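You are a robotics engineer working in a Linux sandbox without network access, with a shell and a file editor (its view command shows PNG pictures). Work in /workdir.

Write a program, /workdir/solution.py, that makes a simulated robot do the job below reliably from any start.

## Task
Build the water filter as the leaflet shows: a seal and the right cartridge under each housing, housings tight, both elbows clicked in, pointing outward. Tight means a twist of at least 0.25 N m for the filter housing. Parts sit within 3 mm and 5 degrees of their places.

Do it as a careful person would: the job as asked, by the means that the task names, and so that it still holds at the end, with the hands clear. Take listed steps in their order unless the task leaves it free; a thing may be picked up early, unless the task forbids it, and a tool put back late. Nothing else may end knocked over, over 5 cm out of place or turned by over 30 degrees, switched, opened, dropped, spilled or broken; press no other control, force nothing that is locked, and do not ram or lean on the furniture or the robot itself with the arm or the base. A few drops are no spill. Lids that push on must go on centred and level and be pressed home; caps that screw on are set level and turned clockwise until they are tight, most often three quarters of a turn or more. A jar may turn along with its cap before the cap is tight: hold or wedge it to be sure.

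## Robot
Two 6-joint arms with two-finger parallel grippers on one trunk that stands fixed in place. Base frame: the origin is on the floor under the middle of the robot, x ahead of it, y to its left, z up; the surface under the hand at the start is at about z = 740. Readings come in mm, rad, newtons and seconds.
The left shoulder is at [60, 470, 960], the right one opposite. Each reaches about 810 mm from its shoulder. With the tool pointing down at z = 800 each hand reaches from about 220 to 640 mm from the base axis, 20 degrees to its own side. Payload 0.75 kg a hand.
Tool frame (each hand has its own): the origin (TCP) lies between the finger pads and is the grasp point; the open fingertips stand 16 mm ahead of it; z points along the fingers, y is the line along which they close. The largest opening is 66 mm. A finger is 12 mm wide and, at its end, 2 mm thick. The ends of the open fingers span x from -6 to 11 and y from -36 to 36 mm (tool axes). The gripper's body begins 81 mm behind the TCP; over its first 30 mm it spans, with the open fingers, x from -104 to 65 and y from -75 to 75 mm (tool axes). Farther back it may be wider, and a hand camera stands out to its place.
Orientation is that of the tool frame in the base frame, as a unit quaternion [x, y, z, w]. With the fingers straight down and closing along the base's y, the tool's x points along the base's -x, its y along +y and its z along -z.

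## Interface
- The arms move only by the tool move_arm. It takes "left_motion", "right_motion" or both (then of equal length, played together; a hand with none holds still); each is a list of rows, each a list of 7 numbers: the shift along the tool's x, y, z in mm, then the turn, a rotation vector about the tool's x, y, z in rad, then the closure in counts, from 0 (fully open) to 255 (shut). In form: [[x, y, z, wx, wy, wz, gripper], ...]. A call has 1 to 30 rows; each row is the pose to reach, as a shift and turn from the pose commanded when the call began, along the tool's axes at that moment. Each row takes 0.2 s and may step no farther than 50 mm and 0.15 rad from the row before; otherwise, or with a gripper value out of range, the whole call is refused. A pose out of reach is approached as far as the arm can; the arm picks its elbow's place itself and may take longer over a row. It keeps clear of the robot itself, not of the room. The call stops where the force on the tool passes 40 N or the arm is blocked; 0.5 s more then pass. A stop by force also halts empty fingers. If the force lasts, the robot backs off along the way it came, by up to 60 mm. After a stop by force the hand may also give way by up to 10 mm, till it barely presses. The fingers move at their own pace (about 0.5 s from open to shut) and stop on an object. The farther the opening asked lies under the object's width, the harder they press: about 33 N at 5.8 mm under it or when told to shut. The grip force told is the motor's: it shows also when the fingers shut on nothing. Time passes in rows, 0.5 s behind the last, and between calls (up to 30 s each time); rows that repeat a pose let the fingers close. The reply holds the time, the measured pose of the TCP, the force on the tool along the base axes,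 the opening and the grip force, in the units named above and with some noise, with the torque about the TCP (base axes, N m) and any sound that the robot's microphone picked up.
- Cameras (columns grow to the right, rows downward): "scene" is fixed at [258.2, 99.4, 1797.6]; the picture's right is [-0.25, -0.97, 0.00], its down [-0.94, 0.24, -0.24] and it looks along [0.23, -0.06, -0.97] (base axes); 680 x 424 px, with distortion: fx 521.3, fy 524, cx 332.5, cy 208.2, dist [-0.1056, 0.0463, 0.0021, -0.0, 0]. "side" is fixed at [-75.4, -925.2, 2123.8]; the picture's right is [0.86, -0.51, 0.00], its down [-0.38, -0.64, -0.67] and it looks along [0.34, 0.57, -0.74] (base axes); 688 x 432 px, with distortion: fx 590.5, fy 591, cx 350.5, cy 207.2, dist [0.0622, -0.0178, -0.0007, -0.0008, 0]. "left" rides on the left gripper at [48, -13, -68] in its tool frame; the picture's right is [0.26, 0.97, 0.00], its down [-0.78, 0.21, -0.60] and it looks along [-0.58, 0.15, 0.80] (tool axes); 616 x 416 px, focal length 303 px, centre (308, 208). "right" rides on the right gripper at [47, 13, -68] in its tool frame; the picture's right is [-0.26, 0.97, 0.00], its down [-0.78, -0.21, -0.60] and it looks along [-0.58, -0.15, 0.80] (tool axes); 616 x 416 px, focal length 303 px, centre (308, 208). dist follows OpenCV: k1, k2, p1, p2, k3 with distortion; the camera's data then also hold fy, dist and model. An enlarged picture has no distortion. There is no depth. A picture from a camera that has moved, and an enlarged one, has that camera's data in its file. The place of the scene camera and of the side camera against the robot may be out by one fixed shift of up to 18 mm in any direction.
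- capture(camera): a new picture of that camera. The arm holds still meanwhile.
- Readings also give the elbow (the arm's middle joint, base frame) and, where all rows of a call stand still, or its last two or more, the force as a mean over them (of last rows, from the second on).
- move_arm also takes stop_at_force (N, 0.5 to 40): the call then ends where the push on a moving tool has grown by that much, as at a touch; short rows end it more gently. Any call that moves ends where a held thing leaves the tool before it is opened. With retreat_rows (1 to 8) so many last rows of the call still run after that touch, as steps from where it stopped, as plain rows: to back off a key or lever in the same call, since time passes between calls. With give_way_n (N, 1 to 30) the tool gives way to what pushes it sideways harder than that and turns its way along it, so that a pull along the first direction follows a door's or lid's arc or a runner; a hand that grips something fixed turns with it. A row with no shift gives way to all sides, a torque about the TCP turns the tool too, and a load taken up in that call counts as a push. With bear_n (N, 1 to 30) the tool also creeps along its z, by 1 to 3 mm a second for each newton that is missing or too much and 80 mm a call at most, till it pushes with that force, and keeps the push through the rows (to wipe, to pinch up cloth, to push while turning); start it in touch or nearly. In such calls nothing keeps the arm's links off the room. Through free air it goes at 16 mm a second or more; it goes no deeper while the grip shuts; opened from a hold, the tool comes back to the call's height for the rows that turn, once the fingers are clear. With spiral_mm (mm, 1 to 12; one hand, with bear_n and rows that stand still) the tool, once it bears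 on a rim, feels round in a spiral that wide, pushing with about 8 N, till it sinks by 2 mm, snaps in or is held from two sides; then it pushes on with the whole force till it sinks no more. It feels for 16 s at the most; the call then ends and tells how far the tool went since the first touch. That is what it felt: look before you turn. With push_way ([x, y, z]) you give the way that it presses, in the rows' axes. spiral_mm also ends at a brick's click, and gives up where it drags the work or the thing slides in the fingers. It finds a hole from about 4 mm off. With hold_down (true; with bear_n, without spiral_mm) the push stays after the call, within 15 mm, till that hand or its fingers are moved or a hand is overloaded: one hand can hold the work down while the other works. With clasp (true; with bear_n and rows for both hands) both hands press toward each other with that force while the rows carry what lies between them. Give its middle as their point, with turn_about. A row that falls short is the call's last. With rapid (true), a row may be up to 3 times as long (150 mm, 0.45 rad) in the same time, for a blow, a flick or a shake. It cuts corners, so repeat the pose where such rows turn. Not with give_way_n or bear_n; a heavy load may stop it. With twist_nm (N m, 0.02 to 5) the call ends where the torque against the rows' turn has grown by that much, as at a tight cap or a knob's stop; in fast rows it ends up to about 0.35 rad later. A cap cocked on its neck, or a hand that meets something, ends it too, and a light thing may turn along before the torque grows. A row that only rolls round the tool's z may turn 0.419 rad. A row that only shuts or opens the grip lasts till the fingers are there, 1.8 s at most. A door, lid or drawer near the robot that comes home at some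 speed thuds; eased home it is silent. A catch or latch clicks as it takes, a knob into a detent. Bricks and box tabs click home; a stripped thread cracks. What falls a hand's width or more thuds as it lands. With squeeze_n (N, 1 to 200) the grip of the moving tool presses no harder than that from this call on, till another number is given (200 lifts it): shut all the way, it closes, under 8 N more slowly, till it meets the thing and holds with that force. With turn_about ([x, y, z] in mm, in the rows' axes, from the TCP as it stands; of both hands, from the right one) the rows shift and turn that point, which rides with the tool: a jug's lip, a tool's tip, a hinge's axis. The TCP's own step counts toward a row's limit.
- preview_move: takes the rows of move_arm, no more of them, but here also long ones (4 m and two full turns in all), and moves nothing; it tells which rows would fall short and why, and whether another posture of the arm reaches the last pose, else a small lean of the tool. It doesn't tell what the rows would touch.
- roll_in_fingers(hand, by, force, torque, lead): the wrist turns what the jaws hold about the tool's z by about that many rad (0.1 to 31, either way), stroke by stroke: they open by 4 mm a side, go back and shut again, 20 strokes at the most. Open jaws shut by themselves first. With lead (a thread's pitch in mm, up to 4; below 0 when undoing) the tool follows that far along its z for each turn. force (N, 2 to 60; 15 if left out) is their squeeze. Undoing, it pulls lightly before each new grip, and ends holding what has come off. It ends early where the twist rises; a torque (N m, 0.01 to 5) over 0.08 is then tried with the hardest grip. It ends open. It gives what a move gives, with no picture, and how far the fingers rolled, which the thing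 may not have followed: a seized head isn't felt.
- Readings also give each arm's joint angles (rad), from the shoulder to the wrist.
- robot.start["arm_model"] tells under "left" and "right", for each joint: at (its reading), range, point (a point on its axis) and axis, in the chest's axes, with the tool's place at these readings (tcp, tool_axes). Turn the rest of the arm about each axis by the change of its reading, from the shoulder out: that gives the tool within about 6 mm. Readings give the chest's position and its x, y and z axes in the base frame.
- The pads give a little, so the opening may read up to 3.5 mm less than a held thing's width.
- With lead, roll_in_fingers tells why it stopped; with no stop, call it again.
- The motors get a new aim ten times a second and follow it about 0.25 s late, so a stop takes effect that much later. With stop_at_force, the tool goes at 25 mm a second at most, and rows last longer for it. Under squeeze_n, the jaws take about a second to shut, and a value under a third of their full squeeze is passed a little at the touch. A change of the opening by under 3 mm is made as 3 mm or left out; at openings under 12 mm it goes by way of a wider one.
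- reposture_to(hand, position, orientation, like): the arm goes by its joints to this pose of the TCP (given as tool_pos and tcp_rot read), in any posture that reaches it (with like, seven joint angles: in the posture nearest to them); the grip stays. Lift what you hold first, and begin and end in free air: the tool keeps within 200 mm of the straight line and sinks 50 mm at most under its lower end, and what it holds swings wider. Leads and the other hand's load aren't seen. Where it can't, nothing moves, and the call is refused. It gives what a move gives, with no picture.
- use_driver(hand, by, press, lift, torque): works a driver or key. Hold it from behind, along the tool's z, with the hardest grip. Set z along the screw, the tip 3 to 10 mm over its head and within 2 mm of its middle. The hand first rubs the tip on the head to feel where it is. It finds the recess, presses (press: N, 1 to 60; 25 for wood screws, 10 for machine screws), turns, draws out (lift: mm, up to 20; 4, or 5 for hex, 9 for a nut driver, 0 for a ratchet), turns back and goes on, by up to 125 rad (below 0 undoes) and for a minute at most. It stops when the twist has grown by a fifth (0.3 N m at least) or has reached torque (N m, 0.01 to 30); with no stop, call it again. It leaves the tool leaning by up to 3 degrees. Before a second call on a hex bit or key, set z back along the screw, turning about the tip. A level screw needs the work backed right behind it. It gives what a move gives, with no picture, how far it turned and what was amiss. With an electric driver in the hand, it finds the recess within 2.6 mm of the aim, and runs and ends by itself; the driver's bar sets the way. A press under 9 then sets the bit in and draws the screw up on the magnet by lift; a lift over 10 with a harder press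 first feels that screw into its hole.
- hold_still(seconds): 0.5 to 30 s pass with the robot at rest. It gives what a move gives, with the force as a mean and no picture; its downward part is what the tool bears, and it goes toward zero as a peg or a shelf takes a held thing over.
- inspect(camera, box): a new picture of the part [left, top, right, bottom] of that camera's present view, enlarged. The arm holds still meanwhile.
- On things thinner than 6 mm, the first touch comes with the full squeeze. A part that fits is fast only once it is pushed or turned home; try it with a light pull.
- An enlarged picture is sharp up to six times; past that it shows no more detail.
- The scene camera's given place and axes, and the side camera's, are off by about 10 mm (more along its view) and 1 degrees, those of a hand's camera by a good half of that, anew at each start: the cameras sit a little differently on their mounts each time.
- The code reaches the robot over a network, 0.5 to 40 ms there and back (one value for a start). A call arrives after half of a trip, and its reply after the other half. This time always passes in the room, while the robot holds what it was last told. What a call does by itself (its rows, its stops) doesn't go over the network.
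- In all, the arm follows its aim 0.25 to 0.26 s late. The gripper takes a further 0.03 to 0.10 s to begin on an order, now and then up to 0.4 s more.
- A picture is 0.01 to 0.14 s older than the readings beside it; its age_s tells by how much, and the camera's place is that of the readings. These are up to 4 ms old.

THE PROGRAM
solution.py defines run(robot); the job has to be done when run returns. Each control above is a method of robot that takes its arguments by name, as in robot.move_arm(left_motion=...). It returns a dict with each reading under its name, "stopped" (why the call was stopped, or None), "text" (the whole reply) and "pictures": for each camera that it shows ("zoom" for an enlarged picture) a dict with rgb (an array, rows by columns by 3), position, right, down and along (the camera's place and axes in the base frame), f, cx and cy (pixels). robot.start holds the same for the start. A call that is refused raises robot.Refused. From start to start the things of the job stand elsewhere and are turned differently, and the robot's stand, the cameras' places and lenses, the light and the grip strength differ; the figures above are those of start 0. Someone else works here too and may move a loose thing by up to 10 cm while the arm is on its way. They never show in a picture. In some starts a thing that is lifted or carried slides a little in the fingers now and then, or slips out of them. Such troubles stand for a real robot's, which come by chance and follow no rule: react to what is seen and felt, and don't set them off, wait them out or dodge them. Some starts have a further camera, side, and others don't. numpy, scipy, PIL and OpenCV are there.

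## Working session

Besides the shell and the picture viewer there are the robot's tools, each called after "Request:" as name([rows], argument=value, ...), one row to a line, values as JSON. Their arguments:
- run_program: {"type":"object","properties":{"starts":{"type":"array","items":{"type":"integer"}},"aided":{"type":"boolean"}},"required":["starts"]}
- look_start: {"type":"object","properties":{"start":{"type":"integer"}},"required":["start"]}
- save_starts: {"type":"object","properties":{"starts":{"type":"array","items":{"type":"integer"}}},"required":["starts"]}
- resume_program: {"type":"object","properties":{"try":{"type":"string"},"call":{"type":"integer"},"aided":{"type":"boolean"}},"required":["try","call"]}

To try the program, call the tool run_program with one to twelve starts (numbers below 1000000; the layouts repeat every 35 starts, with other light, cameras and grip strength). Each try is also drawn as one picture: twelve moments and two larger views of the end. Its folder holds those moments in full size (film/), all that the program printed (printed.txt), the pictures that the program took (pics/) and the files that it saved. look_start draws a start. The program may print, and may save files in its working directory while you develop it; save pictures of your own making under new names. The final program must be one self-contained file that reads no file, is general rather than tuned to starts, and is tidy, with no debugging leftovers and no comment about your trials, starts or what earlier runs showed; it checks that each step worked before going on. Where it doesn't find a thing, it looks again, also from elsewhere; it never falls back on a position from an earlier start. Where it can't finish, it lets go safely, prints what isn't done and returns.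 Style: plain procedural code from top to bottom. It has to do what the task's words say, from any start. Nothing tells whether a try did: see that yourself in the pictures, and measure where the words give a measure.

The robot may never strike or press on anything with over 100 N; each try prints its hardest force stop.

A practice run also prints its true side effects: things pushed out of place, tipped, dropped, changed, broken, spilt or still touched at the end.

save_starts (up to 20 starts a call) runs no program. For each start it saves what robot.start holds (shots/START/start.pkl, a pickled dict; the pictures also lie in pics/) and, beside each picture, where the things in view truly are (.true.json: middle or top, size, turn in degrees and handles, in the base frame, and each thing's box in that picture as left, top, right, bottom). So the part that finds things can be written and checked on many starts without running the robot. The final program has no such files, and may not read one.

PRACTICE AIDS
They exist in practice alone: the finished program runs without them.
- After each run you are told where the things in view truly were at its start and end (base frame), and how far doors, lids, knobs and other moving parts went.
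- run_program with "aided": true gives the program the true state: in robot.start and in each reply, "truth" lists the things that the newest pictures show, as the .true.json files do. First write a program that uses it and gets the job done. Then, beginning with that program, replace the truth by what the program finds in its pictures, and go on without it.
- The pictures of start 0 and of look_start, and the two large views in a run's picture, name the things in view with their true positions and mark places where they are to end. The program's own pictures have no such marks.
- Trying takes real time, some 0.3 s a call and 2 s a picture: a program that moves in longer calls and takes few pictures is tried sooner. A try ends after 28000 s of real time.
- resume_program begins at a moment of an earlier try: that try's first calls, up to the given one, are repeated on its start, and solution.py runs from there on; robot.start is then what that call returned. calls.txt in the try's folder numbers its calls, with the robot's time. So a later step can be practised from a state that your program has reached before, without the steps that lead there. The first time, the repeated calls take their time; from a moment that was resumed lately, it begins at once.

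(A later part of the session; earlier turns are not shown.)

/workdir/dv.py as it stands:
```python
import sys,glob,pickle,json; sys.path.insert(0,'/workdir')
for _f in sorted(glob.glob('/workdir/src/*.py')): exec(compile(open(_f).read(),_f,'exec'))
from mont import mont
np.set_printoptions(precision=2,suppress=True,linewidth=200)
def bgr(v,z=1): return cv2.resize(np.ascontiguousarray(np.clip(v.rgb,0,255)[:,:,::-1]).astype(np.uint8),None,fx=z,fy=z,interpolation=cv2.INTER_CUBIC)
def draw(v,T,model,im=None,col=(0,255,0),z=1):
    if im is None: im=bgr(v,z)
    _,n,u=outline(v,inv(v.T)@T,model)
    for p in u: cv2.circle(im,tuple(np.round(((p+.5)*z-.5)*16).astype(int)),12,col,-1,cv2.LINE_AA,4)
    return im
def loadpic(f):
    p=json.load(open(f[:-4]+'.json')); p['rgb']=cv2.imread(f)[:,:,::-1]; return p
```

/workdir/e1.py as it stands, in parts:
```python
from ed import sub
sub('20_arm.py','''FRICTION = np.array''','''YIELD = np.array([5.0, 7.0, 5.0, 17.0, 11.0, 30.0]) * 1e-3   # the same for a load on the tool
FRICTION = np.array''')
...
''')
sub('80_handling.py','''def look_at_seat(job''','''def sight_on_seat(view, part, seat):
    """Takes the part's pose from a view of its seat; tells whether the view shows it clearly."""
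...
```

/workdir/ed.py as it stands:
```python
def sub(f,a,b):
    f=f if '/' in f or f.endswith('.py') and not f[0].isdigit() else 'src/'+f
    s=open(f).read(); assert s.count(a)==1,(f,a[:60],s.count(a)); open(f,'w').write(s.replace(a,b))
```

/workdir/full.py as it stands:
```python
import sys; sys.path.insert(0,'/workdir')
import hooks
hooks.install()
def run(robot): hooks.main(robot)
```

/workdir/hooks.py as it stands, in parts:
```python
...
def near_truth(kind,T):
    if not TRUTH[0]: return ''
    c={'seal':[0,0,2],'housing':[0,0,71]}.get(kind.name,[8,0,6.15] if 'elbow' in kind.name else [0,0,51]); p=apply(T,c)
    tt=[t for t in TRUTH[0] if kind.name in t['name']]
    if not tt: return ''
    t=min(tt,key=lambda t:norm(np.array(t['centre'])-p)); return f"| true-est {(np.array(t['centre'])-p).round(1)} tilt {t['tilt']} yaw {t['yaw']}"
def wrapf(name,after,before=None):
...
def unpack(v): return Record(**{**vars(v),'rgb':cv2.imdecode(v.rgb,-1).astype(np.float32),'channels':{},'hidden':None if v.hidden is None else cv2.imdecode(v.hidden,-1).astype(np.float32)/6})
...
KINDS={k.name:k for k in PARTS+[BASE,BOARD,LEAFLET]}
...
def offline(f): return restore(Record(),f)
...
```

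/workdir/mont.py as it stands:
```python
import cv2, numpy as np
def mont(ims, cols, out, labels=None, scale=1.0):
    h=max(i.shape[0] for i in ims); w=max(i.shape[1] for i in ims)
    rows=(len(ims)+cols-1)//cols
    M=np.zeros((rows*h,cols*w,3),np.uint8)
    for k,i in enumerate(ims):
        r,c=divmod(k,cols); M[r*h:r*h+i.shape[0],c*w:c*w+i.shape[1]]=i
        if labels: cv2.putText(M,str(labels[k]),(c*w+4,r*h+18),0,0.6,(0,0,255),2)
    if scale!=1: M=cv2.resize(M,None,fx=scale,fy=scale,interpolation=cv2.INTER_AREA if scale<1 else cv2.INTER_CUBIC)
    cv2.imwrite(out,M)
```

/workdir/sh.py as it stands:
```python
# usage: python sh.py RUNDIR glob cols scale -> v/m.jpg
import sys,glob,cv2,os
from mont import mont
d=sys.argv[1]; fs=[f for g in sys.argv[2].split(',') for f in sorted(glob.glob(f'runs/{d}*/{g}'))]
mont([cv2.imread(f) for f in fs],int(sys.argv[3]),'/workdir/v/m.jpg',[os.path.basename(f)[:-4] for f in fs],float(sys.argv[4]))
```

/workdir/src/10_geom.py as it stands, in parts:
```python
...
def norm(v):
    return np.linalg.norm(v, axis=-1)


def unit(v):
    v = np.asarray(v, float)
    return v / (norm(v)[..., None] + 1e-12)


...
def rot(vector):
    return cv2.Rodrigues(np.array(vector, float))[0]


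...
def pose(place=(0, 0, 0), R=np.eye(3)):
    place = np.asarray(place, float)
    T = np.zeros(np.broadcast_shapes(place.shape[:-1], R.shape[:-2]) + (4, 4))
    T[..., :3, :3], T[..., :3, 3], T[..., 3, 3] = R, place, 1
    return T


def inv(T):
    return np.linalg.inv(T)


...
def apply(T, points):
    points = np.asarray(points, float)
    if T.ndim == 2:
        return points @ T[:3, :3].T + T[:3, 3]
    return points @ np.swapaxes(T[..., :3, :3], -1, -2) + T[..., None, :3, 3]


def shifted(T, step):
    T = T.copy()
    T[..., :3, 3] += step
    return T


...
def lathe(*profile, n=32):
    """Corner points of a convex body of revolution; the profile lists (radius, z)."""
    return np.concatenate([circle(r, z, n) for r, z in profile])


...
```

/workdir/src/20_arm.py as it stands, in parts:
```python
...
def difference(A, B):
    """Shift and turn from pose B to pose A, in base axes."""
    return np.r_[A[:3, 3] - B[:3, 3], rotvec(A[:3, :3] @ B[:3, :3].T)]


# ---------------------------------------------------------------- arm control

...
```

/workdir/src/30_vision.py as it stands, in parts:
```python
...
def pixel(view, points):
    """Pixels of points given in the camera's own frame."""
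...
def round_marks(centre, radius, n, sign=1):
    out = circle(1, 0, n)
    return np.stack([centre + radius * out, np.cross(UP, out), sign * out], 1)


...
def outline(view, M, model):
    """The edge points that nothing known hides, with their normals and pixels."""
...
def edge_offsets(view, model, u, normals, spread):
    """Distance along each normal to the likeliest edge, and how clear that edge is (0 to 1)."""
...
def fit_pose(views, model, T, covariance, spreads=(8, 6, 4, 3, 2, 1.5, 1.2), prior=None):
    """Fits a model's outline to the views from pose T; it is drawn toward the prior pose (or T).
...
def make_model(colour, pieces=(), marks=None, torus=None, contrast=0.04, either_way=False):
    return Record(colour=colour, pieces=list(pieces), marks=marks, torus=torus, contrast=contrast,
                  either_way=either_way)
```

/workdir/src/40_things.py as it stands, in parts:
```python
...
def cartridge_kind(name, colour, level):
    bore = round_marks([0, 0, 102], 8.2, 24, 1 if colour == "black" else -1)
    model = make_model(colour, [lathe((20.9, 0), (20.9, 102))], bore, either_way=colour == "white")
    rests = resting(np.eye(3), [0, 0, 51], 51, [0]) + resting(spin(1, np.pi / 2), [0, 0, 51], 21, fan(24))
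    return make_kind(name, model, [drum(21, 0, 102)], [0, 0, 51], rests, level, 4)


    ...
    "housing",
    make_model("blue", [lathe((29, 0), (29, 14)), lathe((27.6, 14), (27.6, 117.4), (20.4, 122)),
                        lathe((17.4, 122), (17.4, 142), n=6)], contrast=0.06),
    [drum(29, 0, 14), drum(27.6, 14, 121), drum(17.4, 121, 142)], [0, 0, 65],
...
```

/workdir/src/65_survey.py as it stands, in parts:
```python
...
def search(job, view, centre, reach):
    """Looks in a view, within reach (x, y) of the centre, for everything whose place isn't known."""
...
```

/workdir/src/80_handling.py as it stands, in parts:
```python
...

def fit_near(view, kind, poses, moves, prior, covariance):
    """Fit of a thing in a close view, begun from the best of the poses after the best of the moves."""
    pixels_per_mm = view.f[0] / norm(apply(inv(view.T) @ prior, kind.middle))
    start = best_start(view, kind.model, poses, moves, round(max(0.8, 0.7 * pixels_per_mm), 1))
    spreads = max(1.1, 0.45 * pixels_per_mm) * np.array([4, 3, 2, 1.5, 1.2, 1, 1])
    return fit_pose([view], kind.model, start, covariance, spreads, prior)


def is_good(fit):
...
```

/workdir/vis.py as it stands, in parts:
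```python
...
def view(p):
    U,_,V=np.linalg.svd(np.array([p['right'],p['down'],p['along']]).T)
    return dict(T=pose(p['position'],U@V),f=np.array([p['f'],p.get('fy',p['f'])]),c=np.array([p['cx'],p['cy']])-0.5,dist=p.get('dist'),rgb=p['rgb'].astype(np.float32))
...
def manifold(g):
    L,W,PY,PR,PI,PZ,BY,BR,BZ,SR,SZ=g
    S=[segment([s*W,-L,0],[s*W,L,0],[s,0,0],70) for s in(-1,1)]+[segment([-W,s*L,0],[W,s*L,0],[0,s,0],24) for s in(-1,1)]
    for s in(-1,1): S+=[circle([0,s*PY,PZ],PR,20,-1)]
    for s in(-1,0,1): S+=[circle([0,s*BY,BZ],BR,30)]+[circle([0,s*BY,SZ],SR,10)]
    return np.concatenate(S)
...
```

Request:
run_program(starts=[0,1], aided=true)

```text
start 0: the program ran to its end; ended at 1584 s after 964 calls; force stops 1, the hardest at 40 N; side effects: none; picture: runs/034_start0/film.png
truly, at the start (base frame, mm): seal ring middle [608.0, -218.0, 760.0], turned -101.0 degrees; sediment cartridge middle [345.0, 411.0, 791.0], turned 98.0 degrees; seal ring middle [590.0, -307.0, 760.0], turned -101.0 degrees; carbon cartridge middle [299.0, 122.0, 791.0], turned 134.0 degrees; seal ring middle [661.0, -274.0, 760.0], turned -101.0 degrees; softener cartridge middle [462.0, 309.0, 791.0], turned 166.0 degrees; filter housing middle [585.0, 73.0, 769.0], turned 110.0 degrees; filter housing middle [566.0, 261.0, 811.0], turned -72.0 degrees; filter housing middle [584.0, 397.0, 769.0], turned -106.0 degrees; red elbow middle [475.0, -287.0, 749.0], turned -68.0 degrees; blue elbow middle [454.0, -206.0, 750.0], turned 124.0 degrees; parts board middle [625.0, -300.0, 750.0], turned -101.0 degrees; leaflet middle [754.0, 63.0, 873.0], turned -88.0 degrees
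truly, at the end (base frame, mm): seal ring middle [479.0, 85.0, 782.0], turned -51.0 degrees; sediment cartridge middle [479.0, 84.0, 843.0], turned 112.0 degrees; seal ring middle [480.0, 0.0, 782.0], turned -34.0 degrees; carbon cartridge middle [478.0, 0.0, 843.0], turned 177.0 degrees; seal ring middle [480.0, -85.0, 782.0], turned -65.0 degrees; softener cartridge middle [480.0, -86.0, 843.0], turned -156.0 degrees; filter housing middle [480.0, -85.0, 855.0], turned 158.0 degrees; filter housing middle [480.0, 0.0, 855.0], turned -101.0 degrees; filter housing middle [480.0, 85.0, 855.0], turned 62.0 degrees; red elbow middle [480.0, 156.0, 789.0], turned -91.0 degrees; blue elbow middle [480.0, -156.0, 789.0], turned -91.0 degrees
The filter is built.

start 1: the program ran to its end; ended at 1584 s after 956 calls; force stops 0; side effects: none; picture: runs/034_start1/film.png
truly, at the start (base frame, mm): seal ring middle [506.0, -254.0, 760.0], turned -88.0 degrees; sediment cartridge middle [427.0, 496.0, 791.0], turned 111.0 degrees; seal ring middle [508.0, -344.0, 760.0], turned -88.0 degrees; carbon cartridge middle [433.0, 275.0, 791.0], turned -3.0 degrees; seal ring middle [570.0, -297.0, 760.0], turned -88.0 degrees; softener cartridge middle [389.0, 357.0, 791.0], turned -70.0 degrees; filter housing middle [606.0, 138.0, 811.0], turned -91.0 degrees; filter housing middle [586.0, 270.0, 769.0], turned 143.0 degrees; filter housing middle [544.0, 408.0, 811.0], turned -107.0 degrees; red elbow middle [592.0, -525.0, 749.0], turned -12.0 degrees; blue elbow middle [742.0, -331.0, 749.0], turned 122.0 degrees; parts board middle [541.0, -330.0, 750.0], turned -88.0 degrees
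truly, at the end (base frame, mm): seal ring middle [481.0, 85.0, 782.0], turned -33.0 degrees; sediment cartridge middle [479.0, 84.0, 843.0], turned 64.0 degrees; seal ring middle [480.0, -85.0, 782.0], turned -28.0 degrees; carbon cartridge middle [479.0, -1.0, 843.0], turned 16.0 degrees; seal ring middle [480.0, 0.0, 782.0], turned -33.0 degrees; softener cartridge middle [480.0, -86.0, 843.0], turned -19.0 degrees; filter housing middle [480.0, -85.0, 855.0], turned 180.0 degrees; filter housing middle [480.0, 0.0, 855.0], turned -171.0 degrees; filter housing middle [480.0, 85.0, 855.0], turned -156.0 degrees; red elbow middle [480.0, 156.0, 789.0], turned -91.0 degrees; blue elbow middle [480.0, -156.0, 789.0], turned -90.0 degrees
The filter is built.
```

```bash
cd /workdir
for s in 0 1; do grep "ATTEMPT\|END\|#\|calibrate\|FAILED\|GONE\|False$" runs/034_start$s/log.txt | grep -v "twist\|plan " | cut -c1-170; echo; done
```

```text
calibrate c21 left True mount 0.96 [ 12.   7. -13. -57.  19. -46.] [482.6   4.9 780. ] 6
calibrate c36 right True mount 1.00 [-14.  -5.   2.  42.   7.  18.] [478.3   1.1 780. ] 6
ATTEMPT seal at the inlet end try 1 c41 t126 real 143 waited 110
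ATTEMPT seal at the middle try 1 c70 t166 real 194 waited 160
ATTEMPT seal at the outlet end try 1 c99 t203 real 241 waited 205
ATTEMPT softener cartridge at the outlet end try 1 c128 t240 real 288 waited 251
 lower c153 False
 lower c170 False
ATTEMPT carbon cartridge at the middle try 1 c198 t328 real 396 waited 357
 fasten c230 False
ATTEMPT carbon cartridge at the middle try 2 c236 t381 real 457 waited 417
ATTEMPT sediment cartridge at the inlet end try 1 c243 t392 real 469 waited 428
ATTEMPT housing at the outlet end try 1 c283 t448 real 534 waited 492
   # 361 stopped in row 14 (right hand): the torque grew by the amount asked []
ATTEMPT housing at the middle try 1 c386 t672 real 814 waited 770
   # 477 stopped in row 17 (left hand): the torque grew by the amount asked []
ATTEMPT housing at the inlet end try 1 c498 t888 real 1118 waited 1072
   # 577 stopped in row 13 (left hand): the torque grew by the amount asked []
   # 593 stopped in row 4 (left hand): the torque grew by the amount asked []
   # 609 stopped in row 9 (left hand): the force on the tool passed its limit at 40 N (the readings are from after the stop) []
ATTEMPT red elbow at the inlet try 1 c630 t1145 real 1498 waited 1449
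ATTEMPT red elbow at the inlet try 2 c659 t1184 real 1556 waited 1505
   # 771  ['heard: snap']
ATTEMPT blue elbow at the outlet try 1 c782 t1350 real 1794 waited 1739
ATTEMPT blue elbow at the outlet try 2 c812 t1395 real 1849 waited 1792
 click_in c930 False
 fasten c930 False
ATTEMPT blue elbow at the outlet try 3 c935 t1550 real 2054 waited 1992
   # 953  ['heard: snap']
END c964 t1584 real 2098 waited 2035 cpu 66

calibrate c18 left True mount 0.96 [  4.   3.  -3. -14.  40.  36.] [472.8   0.2 780. ] 6
calibrate c32 right True mount 1.00 [ -4.  -5.   7.  27.  -1. -14.] [475.8   2.7 780. ] 6
ATTEMPT seal at the inlet end try 1 c37 t105 real 123 waited 93
ATTEMPT seal at the middle try 1 c67 t149 real 177 waited 146
ATTEMPT seal at the outlet end try 1 c96 t186 real 224 waited 191
ATTEMPT softener cartridge at the outlet end try 1 c125 t220 real 268 waited 234
 lower c149 False
 lower c166 False
 lower c182 False
ATTEMPT carbon cartridge at the middle try 1 c209 t325 real 398 waited 360
ATTEMPT sediment cartridge at the inlet end try 1 c248 t379 real 460 waited 421
ATTEMPT housing at the outlet end try 1 c288 t435 real 526 waited 485
 lower c312 False
 lower c324 False
 lower c339 False
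 lower c351 False
 set_down c352 False
ATTEMPT housing at the outlet end try 2 c370 t544 real 668 waited 625
   # 445 stopped in row 3 (right hand): the torque grew by the amount asked []
ATTEMPT housing at the middle try 1 c470 t769 real 950 waited 904
   # 558 stopped in row 21 (left hand): the torque grew by the amount asked []
ATTEMPT housing at the inlet end try 1 c575 t982 real 1238 waited 1190
   # 652 stopped in row 3 (left hand): the torque grew by the amount asked []
ATTEMPT red elbow at the inlet try 1 c677 t1195 real 1535 waited 1484
ATTEMPT red elbow at the inlet try 2 c706 t1237 real 1599 waited 1546
   # 801  ['heard: snap']
ATTEMPT blue elbow at the outlet try 1 c812 t1384 real 1803 waited 1746
ATTEMPT blue elbow at the outlet try 2 c842 t1429 real 1864 waited 1804
   # 945  ['heard: snap']
END c956 t1584 real 2064 waited 2002 cpu 66
```

View /workdir/runs/034_start0/film.png

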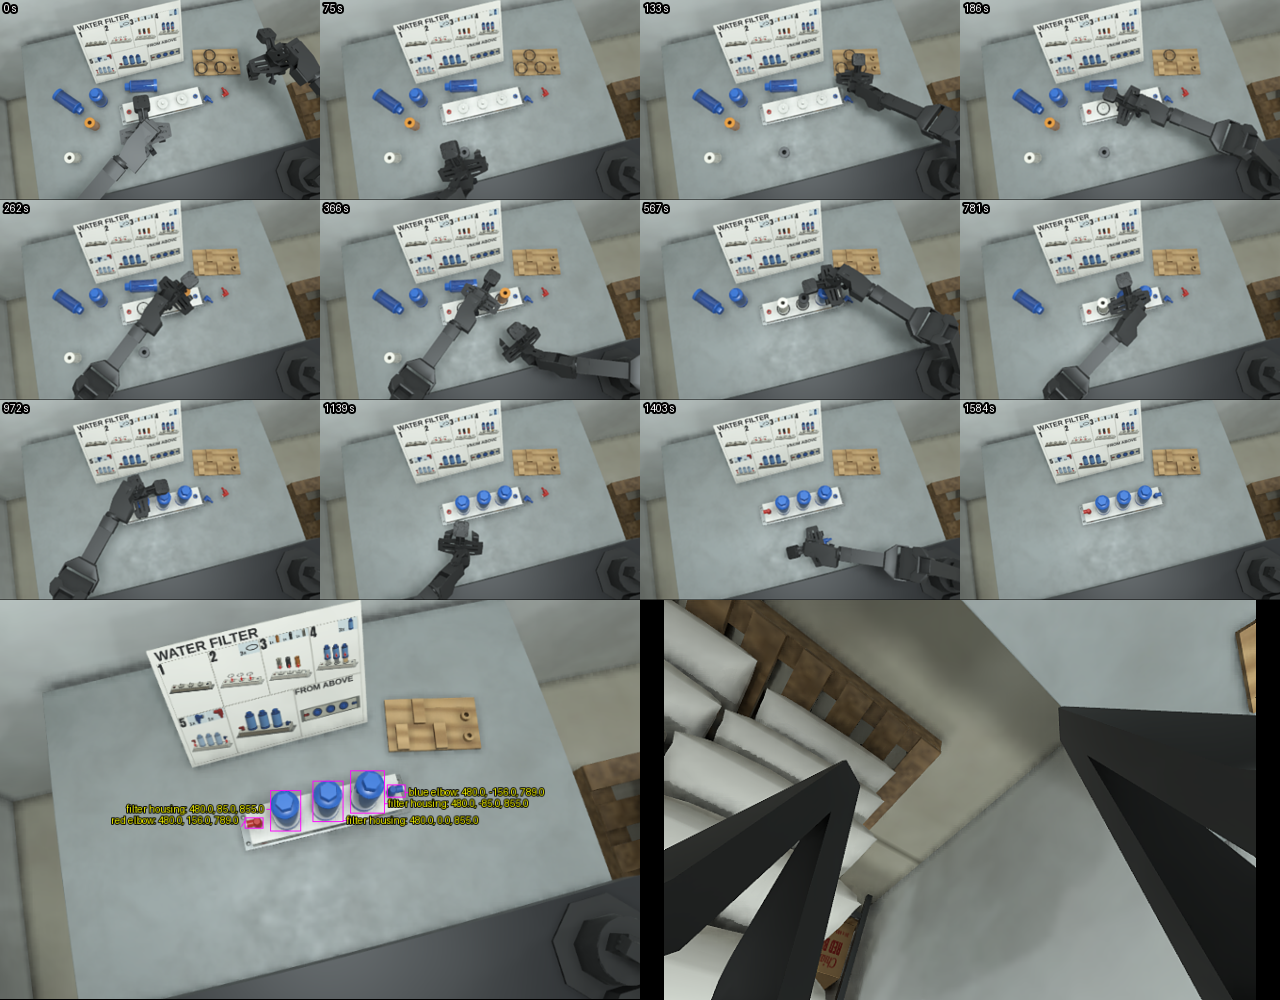

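```bash
cd /workdir && cat > lg.py <<'EOF'
# usage: python lg.py 034_start0 from_call to_call [exclude regex]
import sys,re
d,a,b=sys.argv[1],int(sys.argv[2]),int(sys.argv[3]); ex=sys.argv[4] if len(sys.argv)>4 else '^$'
c=0
for l in open(f'runs/{d}/log.txt'):
    m=re.search(r'(?: c|# )(\d+)\b',l)
    if m: c=int(m.group(1))
    if a<=c<=b and not re.search(ex,l): print(re.sub(r'\s+',' ',re.sub(r' trim \[.*','',l)).replace('[ ','[').replace(' ]',']').replace('true-est','te').strip()[:200])
EOF
python lg.py 034_start0 128 243; echo; python lg.py 034_start1 125 209;  echo; python lg.py 034_start1 288 400
```

```text
ATTEMPT softener cartridge at the outlet end try 1 c128 t240 real 288 waited 251
plan c128 softener cartridge [461. 310. 791.] lean 0 left tilt 40 w 41 roll False cost 0.9 to [478. -84. 792.] final True
fit10 c130 look_at share 0.80 n 110 moved [-0.1 -4.8 -0.5] [-0. 0.2 0.2] lean 0.2 | te [0.9 3.6 0.5] tilt 0 yaw 166.0
glide c137 short 1.0 [0.2 -0.2 -1.2 0. 0.1 -0.]
shut c138 -> 39.8 33.0
pick c139 True
look_out c141 right True [-97. -157. 74.]
fit11 c142 look_at_load share 0.60 n 80 moved [-0.6 4.3 1.8] [0.7 -0.8 0.2] lean 1.3 | te [1. -2. -0.8] tilt 0 yaw -160.0
glide c149 short -0.8 [-0.4 0.3 0.8 -0.1 0. 0.1]
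fit12 c150 look_at_load share 0.63 n 85 moved [-0.3 0.2 0.2] [-0.4 0.4 0.] lean 0.5 | te [0.8 -2.1 -0.5] tilt 1 yaw -161.0
glide c153 short 21.3 [-0.1 2.7 -21.3 1. 0.5 0.1]
lower c153 False
look_out c156 right True [-30. -182. 75.]
fit13 c157 look_at_load share 0.70 n 101 moved [-0.9 1.5 0.4] [1.8 1.2 -0.2] lean 3.0 | te [1. -3.5 -1.2] tilt 2 yaw -156.0
glide c166 short -0.4 [-0.1 -0.3 0.4 -0.2 -0.1 0.1]
fit14 c167 look_at_load share 0.55 n 78 moved [-0.3 -0.3 -0.2] [-0.3 0.3 -0.1] lean 0.4 | te [2. -3.3 -0.5] tilt 1 yaw -157.0
glide c170 short 22.5 [-1. 1.3 -22.5 0.8 0.5 -0.2]
lower c170 False
look_out c173 right True [-97. -156. 77.]
fit15 c174 look_at_load share 0.55 n 72 moved [0.4 0.1 -0.3] [-0.4 -0.5 -0.1] lean 1.1 | te [1.1 -3.2 -0.9] tilt 1 yaw -156.0
glide c181 short -0.2 [0.1 0.3 0.2 0.1 0. -0.1]
fit16 c182 look_at_load share 0.57 n 75 moved [0.7 -0.7 0.3] [-0.4 -0.2 -0.1] lean 0.5 | te [0.3 -2.1 -0.1] tilt 0 yaw -156.0
glide c187 short 3.9 [-1. 0.8 -3.9 0.3 0.5 -0.1]
lower c187 True
set_down c187 True
look_out c191 left True [-72. 142. 125.]
fit17 c192 fit_at_seat share 0.79 n 111 moved [0.4 -3.3 -1.1] [0.8 0.3 4.4] lean 0.8 | te [0.4 1.1 1.1] tilt 0 yaw -156.0
fasten c192 True
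ATTEMPT carbon cartridge at the middle try 1 c198 t328 real 396 waited 357
plan c198 carbon cartridge [297. 123. 791.] lean 0 left tilt 20 w 41 roll False cost 0.2 to [478. 1. 792.] final True
fit18 c200 look_at share 0.84 n 117 moved [0.1 -1.1 -2.1] [0. 0. -2.3] lean 0.0 | te [1.5 0.3 2.1] tilt 0 yaw 134.0
glide c207 short 0.1 [0.8 0.1 -0.2 0.1 -0.1 -0.1]
shut c208 -> 40.8 32.4
pick c209 True
look_out c211 right True [-229. -76. 99.]
fit19 c212 look_at_load share 0.58 n 61 moved [1. 0.2 2.5] [0.5 -0.7 -0.1] lean 0.8 | te [0.8 -0.8 -0.3] tilt 0 yaw -179.0
glide c219 short -0.4 [0.2 0.2 0.4 0.1 -0.1 -0.]
fit20 c220 look_at_load share 0.60 n 63 moved [0.4 0.3 -0.1] [0.2 -0.6 0.] lean 0.5 | te [-0.5 -1.2 0.5] tilt 1 yaw -179.0
glide c225 short 3.3 [-2.3 1.1 -3.3 0.2 0.4 0.1]
lower c225 True
set_down c225 True
look_out c229 left True [-121. 95. 135.]
fit21 c230 fit_at_seat share 0.84 n 130 moved [1.9 -3.1 -1.6] [0.7 0.6 -4.3] lean 0.9 | te [-0.2 1. 1.6] tilt 0 yaw 180.0
fasten c230 False
ATTEMPT carbon cartridge at the middle try 2 c236 t381 real 457 waited 417
look_out c237 left True [-88. 164. 78.]
fit22 c238 fit_at_seat share 0.71 n 114 moved [0.5 -2.8 0.2] [0.3 0.3 -7.7] lean 0.4 | te [1.2 0.6 -0.2] tilt 0 yaw 180.0
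fasten c238 True
ATTEMPT sediment cartridge at the inlet end try 1 c243 t392 real 469 waited 428
plan c243 sediment cartridge [344. 414. 791.] lean 0 left tilt 10 w 41 roll False cost 0.1 to [478. 86. 792.] final True

ATTEMPT softener cartridge at the outlet end try 1 c125 t220 real 268 waited 234
plan c125 softener cartridge [384. 358. 791.] lean 0 left tilt 40 w 41 roll False cost 0.9 to [476. -82. 792.] final True
fit10 c127 look_at share 0.84 n 115 moved [-1.2 -2. -0.9] [0. 0.2 -1.7] lean 0.2 | te [6.2 0.9 0.9] tilt 0 yaw -70.0
glide c134 short 0.1 [0.3 -0.5 0.2 0.1 0.1 0.]
shut c135 -> 39.4 32.9
pick c136 True
look_out c138 right True [-236. -51. 95.]
fit11 c139 look_at_load share 0.63 n 72 moved [0.1 3.3 1.1] [0. -1.6 -0.] lean 1.3 | te [3.2 -3.3 -0.5] tilt 1 yaw -36.0
glide c145 short -5.2 [0.2 -0.4 5.2 -0.2 -0.1 0.]
fit12 c146 look_at_load share 0.65 n 73 moved [0.5 0.2 0.] [-0. -0.7 0.1] lean 0.6 | te [2.4 -3.4 0.1] tilt 2 yaw -36.0
glide c149 short 21.5 [-0.4 1.8 -21.5 0.9 0.4 -0.3]
lower c149 False
look_out c152 right True [-101. -158. 74.]
fit13 c153 look_at_load share 0.66 n 87 moved [-0.7 1. -0.5] [1.2 0.8 0.1] lean 1.4 | te [2.5 -5.1 -0.1] tilt 2 yaw -26.0
glide c162 short 0.3 [-0.8 -0.1 -0.3 -0.3 0.3 0.1]
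fit14 c163 look_at_load share 0.66 n 87 moved [-0. 0.1 0.1] [-0.1 0. 0.2] lean 0.3 | te [2.8 -5. 0.6] tilt 2 yaw -26.0
glide c166 short 21.4 [-1.2 -0.1 -21.4 0.6 0.5 -0.4]
lower c166 False
look_out c169 right True [-30. -184. 73.]
fit15 c170 look_at_load share 0.60 n 88 moved [0. -1.1 0.9] [0.2 0.9 0.] lean 0.6 | te [3.4 -3.9 -0.3] tilt 2 yaw -26.0
glide c178 short 2.6 [-0. 0.5 -2.6 0.3 -0.1 -0.3]
fit16 c179 look_at_load share 0.66 n 93 moved [-0.3 -0.4 -3.1] [-2. -0.7 0.3] lean 2.3 | te [3.1 -4.6 -0.4] tilt 4 yaw -24.0
glide c182 short 21.7 [-0.4 0.9 -21.7 0.6 0.6 -0.]
lower c182 False
look_out c185 right True [-98. -158. 76.]
fit17 c186 look_at_load share 0.61 n 76 moved [0.1 0.5 -0.5] [-0.7 -1. -0.] lean 1.7 | te [3.3 -4.7 -0.2] tilt 2 yaw -19.0
glide c192 short -2.7 [0.2 0.3 2.7 -0.3 -0.2 0.1]
fit18 c193 look_at_load share 0.62 n 79 moved [0. -0.3 0.3] [-0.4 0.1 -0.] lean 0.2 | te [3. -4.3 -0.7] tilt 1 yaw -19.0
glide c198 short 3.7 [-1. 0.6 -3.7 0.3 0.3 -0.]
lower c198 True
set_down c198 True
look_out c202 left True [-69. 144. 117.]
fit19 c203 fit_at_seat share 0.70 n 99 moved [-0.1 -2.6 -0.5] [0.3 -0. 1.8] lean 0.3 | te [2.9 -1.1 0.5] tilt 0 yaw -19.0
fasten c203 True
ATTEMPT carbon cartridge at the middle try 1 c209 t325 real 398 waited 360
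plan c209 carbon cartridge [427. 277. 791.] lean 0 left tilt 20 w 41 roll False cost 0.3 to [476. 3. 792.] final True

ATTEMPT housing at the outlet end try 1 c288 t435 real 526 waited 485
plan c288 housing [602. 141. 805.] lean 0 left tilt 50 w 55.2 roll False cost 1.8 to [476. -82. 791.] final True
fit28 c290 look_at share 0.61 n 42 moved [-0.1 -2.8 -0.1] [0. -0.1 12.6] lean 0.1 | te [4.3 -0.1 0.1] tilt 0 yaw -91.0
fit29 c290 look_at share 0.67 n 46 moved [0.5 -3. -0.4] [-1.6 -0.9 6.] lean 1.9 | te [3.9 -0. 0.4] tilt 0 yaw -91.0
glide c297 short 0.9 [-0.4 -0.3 -1.3 0.2 0. -0.2]
shut c298 -> 55.4 33.2
pick c299 True
look_out c301 right True [-29. -184. 75.]
fit30 c302 look_at_load share 0.78 n 60 moved [-2.9 2.7 0.3] [1.3 0.3 0.] lean 1.6 | te [3.5 -5. -0.8] tilt 0 yaw -46.0
glide c308 short 2.8 [-0.2 -0.1 -2.8 0.3 0. -0.2]
fit31 c309 look_at_load share 0.74 n 66 moved [-0.2 0.8 -0.9] [0.4 -0.5 0.5] lean 0.5 | te [3.8 -5.4 0.1] tilt 2 yaw -46.0
glide c312 short 92.9 [-2.9 2.2 -92.9 1.6 2.3 0.4]
lower c312 False
look_out c315 right True [-127. -205. 97.]
fit32 c316 look_at_load share 0.90 n 99 moved [-0.8 0.9 1.3] [1.8 2.5 15.3] lean 2.7 | te [2.8 -4.9 -0.5] tilt 3 yaw -47.0
glide c320 short 2.1 [-0.1 0.5 -2.1 0.1 0.3 -0.]
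fit33 c321 look_at_load share 0.89 n 107 moved [0.3 0.2 -0.9] [0.4 -0.1 -3.1] lean 0.4 | te [2.1 -5.2 0.8] tilt 1 yaw -47.0
glide c324 short 92.7 [-2.3 2.2 -92.7 1.3 2. 0.6]
lower c324 False
look_out c327 right True [-29. -185. 74.]
fit34 c328 look_at_load share 0.84 n 62 moved [-1.8 1.3 1.9] [2. 3.3 8.2] lean 3.7 | te [2.9 -5.1 -0.5] tilt 3 yaw -39.0
glide c335 short -1.1 [0.4 0.3 1.1 0.2 -0.2 0.2]
fit35 c336 look_at_load share 0.82 n 76 moved [-0.2 0.6 -1.4] [0.6 0.4 0.1] lean 0.8 | te [3.4 -5.7 0.5] tilt 2 yaw -39.0
glide c339 short 92.6 [-2.4 0.5 -92.6 0.8 1.9 0.3]
lower c339 False
look_out c342 right True [42. -179. 76.]
fit36 c343 look_at_load share 1.00 n 72 moved [-3.6 0.7 1.8] [0.2 3.1 4.2] lean 3.2 | te [4.9 -6.3 -0.9] tilt 3 yaw -32.0
glide c347 short 3.9 [-0.3 -0.1 -3.9 0.5 0.1 -0.3]
fit37 c348 look_at_load share 0.90 n 80 moved [0.5 -0.5 -0.8] [-0.5 -0. 0.9] lean 1.0 | te [4.9 -6. -0.1] tilt 2 yaw -32.0
glide c351 short 92.6 [-0.6 1.8 -92.6 0.9 2.2 0.9]
lower c351 False
set_down c352 False
glide c362 short 3.2 [-0.3 1.1 -3.2 0.3 -0.1 -0.1]
lower c362 True
set_down c362 True
put_aside c365 None
ATTEMPT housing at the outlet end try 2 c370 t544 real 668 waited 625
plan c370 housing [301. 59. 806.] lean 0 right tilt 20 w 55.2 roll False cost 0.2 to [476. -82. 791.] final True
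fit38 c372 look_at share 0.81 n 89 moved [-3.5 -0.3 -0.2] [0. 0. 21.3] lean 0.0 | te [4.4 -2.3 0.2] tilt 0 yaw -143.0
glide c379 short -0.8 [0.6 0.9 1.3 0.2 -0.3 0.1]
shut c380 -> 56.7 32.7
pick c381 True
look_out c383 left True [-86. 223. 103.]
fit39 c384 look_at_load share 0.88 n 102 moved [0.5 0.2 1.] [-0. -0.4 3.7] lean 0.6 | te [4. -2.4 -1.1] tilt 0 yaw -180.0
glide c389 short 1.0 [-0.3 -0.2 -1. -0.2 0.2 -0.]
fit40 c390 look_at_load share 0.93 n 110 moved [0.2 -0.1 -0.6] [-0.2 0.1 -7.9] lean 0.1 | te [3.1 -3. -0.4] tilt 0 yaw -180.0
glide c398 short 0.8 [-0.4 -0.1 -0.8 0.1 -0.2 0.]
fit41 c399 look_at_load share 0.89 n 73 moved [-0.4 0.1 -0.2] [-0.1 0.6 0.9] lean 0.8 | te [3.9 -2.8 0.3] tilt 0 yaw -180.0
```

```bash
cd /workdir && python sh.py 034_start1 'fit010.jpg,fit014.jpg,fit019.jpg,fit031.jpg,fit033.jpg,fit041.jpg' 2 1.0
```

```text
(no output)
```

View /workdir/v/m.jpg

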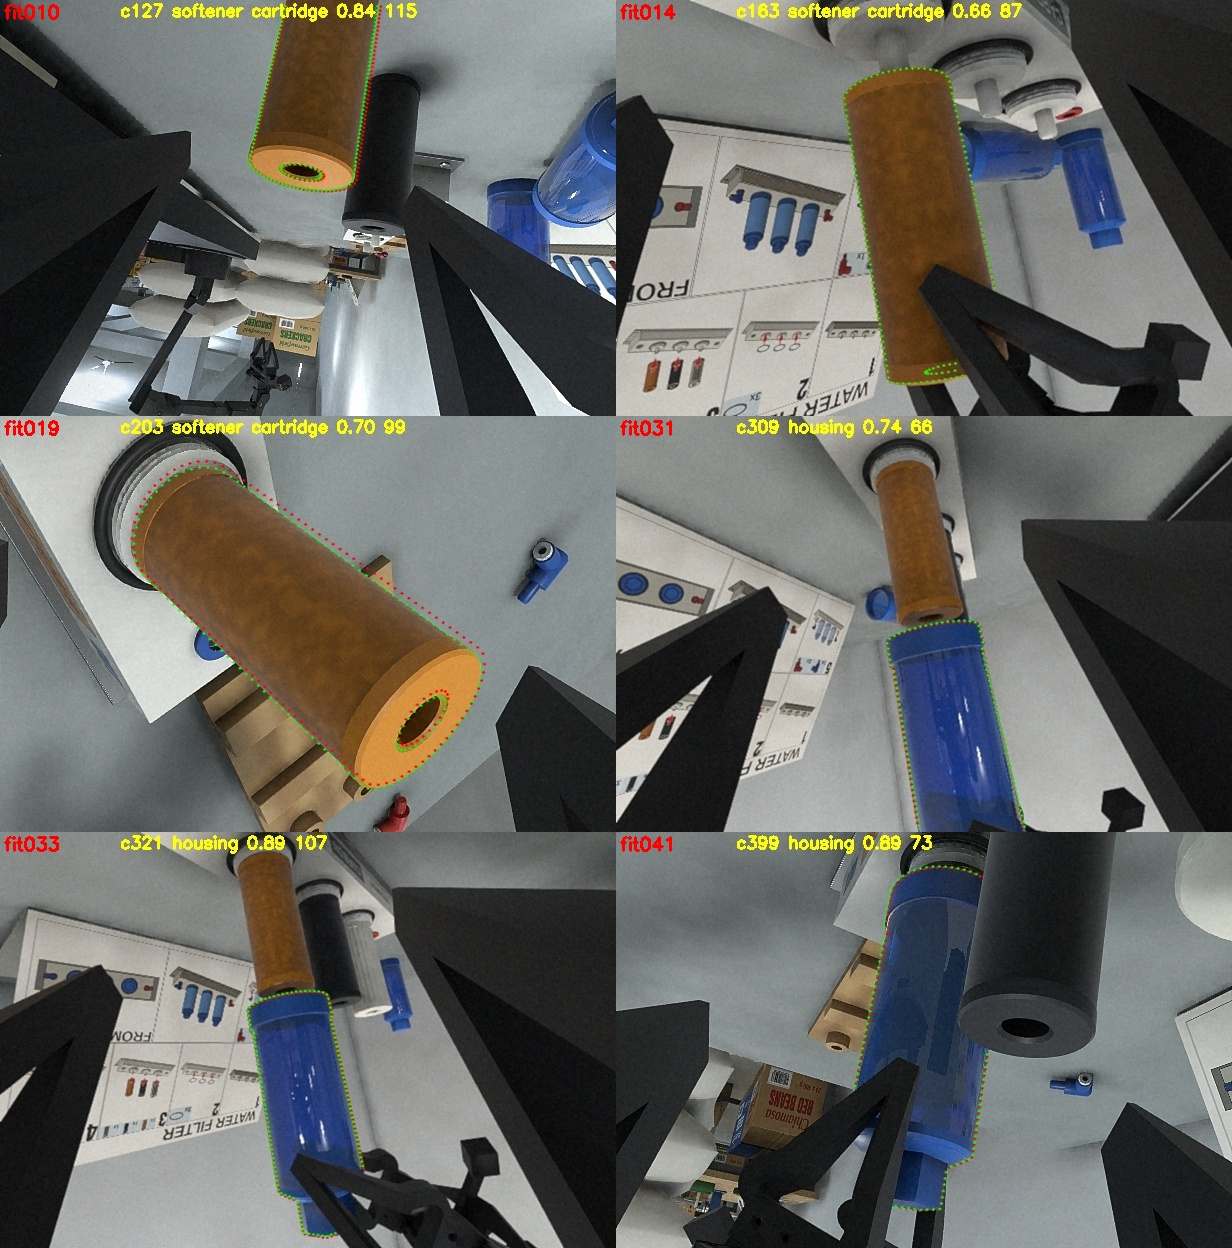

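```bash
cd /workdir && cat > t21.py <<'EOF'
from hooks import *
import re,json
def cases(dirs,names):
    for d,MT in dirs.items():
        job=offline(sorted(glob.glob(f'runs/{d}/state_a*.pkl'))[0]); M=job.manifold.T
        move=M@inv(pose([*MT,780]))   # true -> mine
        for f in sorted(glob.glob(f'runs/{d}/fit*.pkl')):
            v,n,*rest=pickle.load(open(f,'rb'))
            if not any(x in n for x in names): continue
            poses,moves,prior,cov,r,who,tr=rest
            if not tr: continue
            te=np.array(re.search(r'\[(.*?)\]',tr).group(1).split(),float)
            c=np.array({'seal':[0,0,2],'housing':[0,0,71]}.get(n,[8,0,6.15] if 'elbow' in n else [0,0,51]))
            yield f,unpack(v),KINDS[n],poses,moves,prior,cov,r,who,c,apply(move,apply(r.T,c)+te)
def errs(v,T,c,true):
    e=apply(T,c)-true; s=unit(true-v.T[:3,3]); h=unit(np.cross(s,UP)); return np.array([e@s,e@h,e@np.cross(h,s)])
if __name__=='__main__':
  D={'034_start0':(480,0),'034_start1':(480,0)}
  rows={}
  for f,v,k,poses,moves,prior,cov,r,who,c,true in cases(D,['']):
    rows.setdefault((k.name[:8],who),[]).append(np.r_[errs(v,r.T,c,true),r.share,norm(true-v.T[:3,3])])
  for k,x in sorted(rows.items()): x=np.array(x); print(k,len(x),x.mean(0),x.std(0)[:4])
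EOF
python t21.py
```

```text
('blue elb', 'fit_at_seat') 19 [  0.33   0.48  -0.04   0.84 171.14] [0.98 0.59 0.52 0.13]
('blue elb', 'look_at') 6 [  0.88  -0.18   0.17   0.9  130.67] [1.17 0.42 0.72 0.08]
('blue elb', 'look_at_load') 4 [  0.41  -0.14   0.49   0.88 189.33] [0.46 0.27 0.24 0.05]
('carbon c', 'fit_at_seat') 3 [  2.48   0.22   0.74   0.81 203.95] [0.68 0.29 0.09 0.07]
('carbon c', 'look_at') 2 [  2.44   0.37   0.32   0.79 151.25] [0.21 0.21 0.03 0.05]
('carbon c', 'look_at_load') 4 [  1.39   0.3    0.29   0.62 243.3 ] [0.61 0.35 0.22 0.05]
('housing', 'fit_at_seat') 6 [  0.25  -0.17  -0.17   0.77 199.52] [0.38 0.3  0.21 0.06]
('housing', 'look_at') 10 [  0.91   0.12   0.51   0.72 143.86] [1.14 0.37 0.72 0.09]
('housing', 'look_at_load') 26 [  1.5   -0.1    0.1    0.84 220.65] [1.13 0.49 0.76 0.08]
('red elbo', 'fit_at_seat') 12 [  0.25  -0.08   0.09   0.89 155.74] [0.74 0.53 0.6  0.11]
('red elbo', 'look_at') 6 [  0.44  -0.36   0.14   0.97 134.05] [0.28 0.79 1.19 0.03]
('red elbo', 'look_at_load') 4 [ -0.21  -0.24   0.3    0.97 191.62] [0.27 0.25 0.05 0.01]
('seal', 'fit_at_seat') 6 [ -0.4    0.17   0.35   0.98 199.46] [0.42 0.23 0.16 0.01]
('seal', 'look_at') 6 [ -0.33  -0.42   1.16   0.96 135.64] [0.33 0.6  0.99 0.03]
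('seal', 'look_at_load') 6 [-0.35  0.36  1.17  0.94 86.78] [0.74 0.65 0.45 0.13]
('sediment', 'fit_at_seat') 2 [  0.86  -0.29   0.39   0.78 202.11] [0.21 0.02 0.28 0.01]
('sediment', 'look_at') 3 [  1.29  -0.13   0.5    0.7  153.21] [0.82 0.05 0.31 0.04]
('sediment', 'look_at_load') 4 [  1.45   0.83   0.23   0.66 244.16] [0.1  0.17 0.37 0.03]
('softener', 'fit_at_seat') 2 [  2.26  -0.19   0.72   0.74 200.68] [0.5  0.08 0.05 0.04]
('softener', 'look_at') 2 [  3.44  -0.39   2.03   0.82 145.12] [0.46 0.2  0.73 0.02]
('softener', 'look_at_load') 14 [  1.75  -0.07   0.56   0.62 194.04] [0.56 0.44 0.42 0.04]
```

```bash
cd /workdir && cat > t22.py <<'EOF'
from t21 import *
D={'034_start0':(480,0),'034_start1':(480,0)}
acc={}
for f,v,k,poses,moves,prior,cov,r,who,c,true in cases(D,['cartridge','housing']):
    e=errs(v,r.T,c,true); s=unit(true-v.T[:3,3]); T=shifted(r.T,-e[0]*unit(apply(r.T,c)-v.T[:3,3]))
    M=inv(v.T)@T; p,n,u=outline(v,M,k.model); ppm=v.f[0]/apply(M,p)[:,2]
    off,clear=edge_offsets(v,k.model,u,n,max(1.5,0.7*ppm.mean()))
    ax=unit(pixel(v,apply(M,p+[0,0,.1]))-u); side=np.abs((ax*n).sum(1))<0.15
    for pp,o,cl,sd,q,a in zip(p,off,clear,side,ppm,(ax*n).sum(1)):
        if cl>0.5:
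            rr=np.hypot(*pp[:2])
            key=('bore' if rr<9 else ('side',int(pp[2]//6*6)) if sd else ('end',round(pp[2])) if abs(a)>0.8 else None)
            if key: acc.setdefault(k.name[:4],{}).setdefault(key,[]).append(o/q)
for n,d in acc.items():
    print(n,' '.join(f"{k if k=='bore' else k[0][0]+str(k[1])}:{np.median(x):.2f}" for k,x in sorted(d.items(),key=lambda i:(str(i[0][0]),i[0][1])) if len(x)>8))
EOF
python t22.py
```

```text
soft bore:-0.31 e0:-0.45 e102:-0.45 s0:-0.01 s6:-0.27 s12:-0.45 s18:-0.46 s24:-0.50 s30:-0.48 s36:-0.47 s42:-0.51 s48:-0.54 s54:-0.53 s60:-0.51 s66:-0.50 s72:-0.29 s78:-0.25 s84:-0.25 s90:-0.23 s96:0.04
carb bore:0.10 e0:-0.44 e102:-0.74 s0:-0.01 s6:-0.15 s12:-0.44 s18:-0.40 s24:-0.33 s30:-0.35 s36:-0.36 s42:-0.44 s48:-0.40 s54:-0.38 s60:-0.38 s66:-0.35 s72:-0.35 s78:-0.34 s84:-0.42 s90:-0.24 s96:-0.03
sedi bore:-0.08 e0:-0.27 e102:-0.30 s0:-0.03 s6:-0.20 s12:-0.42 s18:-0.33 s24:-0.23 s30:-0.29 s36:-0.26 s42:-0.23 s48:-0.26 s54:-0.30 s60:-0.28 s66:-0.32 s72:-0.20 s78:-0.15 s84:-0.12 s90:0.09 s96:0.31 s102:0.21
hous e0:-0.29 e117:-0.16 e118:-0.56 e119:-0.32 e120:-0.25 e121:-0.23 e122:-0.12 e142:-0.17 s0:-0.34 s6:-0.41 s12:-0.17 s18:-0.53 s24:-0.47 s30:-0.48 s36:-0.46 s42:-0.46 s48:-0.55 s54:-0.44 s60:-0.48 s66:-0.46 s72:-0.45 s78:-0.38 s84:-0.39 s90:-0.31 s96:-0.26 s102:-0.24 s108:-0.02 s114:-0.18 s120:-0.01 s126:0.02 s132:0.01 s138:-0.01
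```

```bash
cd /workdir && python - <<'EOF'
from ed import sub
sub('40_things.py','''    bore = round_marks([0, 0, 102], 8.2, 24, 1 if colour == "black" else -1)
    model = make_model(colour, [lathe((20.9, 0), (20.9, 102))], bore, either_way=colour == "white")
''','''    bore = round_marks([0, 0, 101.6], 8.3, 24, 1 if colour == "black" else -1)
    pieces = [lathe((r, low), (r, high)) for r, low, high in ((20.9, 0.4, 7), (20.5, 7, 95), (20.9, 95, 101.6))]
    model = make_model(colour, pieces, bore, either_way=colour == "white")
''')
sub('40_things.py','''[lathe((29, 0), (29, 14)), lathe((27.6, 14), (27.6, 117.4), (20.4, 122)),
                        lathe((17.4, 122), (17.4, 142), n=6)], contrast=0.06),''','''[lathe((28.65, 0.3), (28.65, 14)), lathe((27.15, 14), (27.15, 106)),
                        lathe((27.5, 106), (27.5, 117), (20.2, 121.8)), lathe((17.4, 121.8), (17.4, 141.8), n=6)],
               contrast=0.06),''')
sub('80_handling.py','''    """Fit of a thing in a close view, begun from the best of the poses after the best of the moves."""
    pixels_per_mm = view.f[0] / norm(apply(inv(view.T) @ prior, kind.middle))
''','''    """Fit of a thing in a close view, begun from the best of the poses after the best of the moves.

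    What the thing's apparent size says of its distance is believed only in part.
    """
    ray = apply(prior, kind.middle) - view.T[:3, 3]
    pixels_per_mm = view.f[0] / norm(ray)
''')
sub('80_handling.py','''    return fit_pose([view], kind.model, start, covariance, spreads, prior)
''','''    depth = np.r_[DEPTH * ray, 0, 0, 0]
    loose = covariance + np.outer(depth, depth)
    fit = fit_pose([view], kind.model, start, loose, spreads, prior)
    fit.T = moved(prior, covariance @ np.linalg.solve(loose, difference(fit.T, prior)))
    return fit
''')
sub('80_handling.py','''def fit_near(''','''DEPTH = 0.006


def fit_near(''')
sub('20_arm.py','''# ---------------------------------------------------------------- arm control''','''def moved(T, change):
    """Pose T after a shift and a turn in base axes."""
    return pose(T[:3, 3] + change[:3], rot(change[3:]) @ T[:3, :3])


# ---------------------------------------------------------------- arm control''') if 'def moved' not in open('src/10_geom.py').read() and 'arm control' in open('src/20_arm.py').read() and 0 else None
EOF
grep -n "def difference" -A4 src/*.py; grep -n "arm control" src/*.py
```

```text
src/20_arm.py:80:def difference(A, B):
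src/20_arm.py-81-    """Shift and turn from pose B to pose A, in base axes."""
src/20_arm.py-82-    return np.r_[A[:3, 3] - B[:3, 3], rotvec(A[:3, :3] @ B[:3, :3].T)]
src/20_arm.py-83-
src/20_arm.py-84-
src/20_arm.py:85:# ---------------------------------------------------------------- arm control
```

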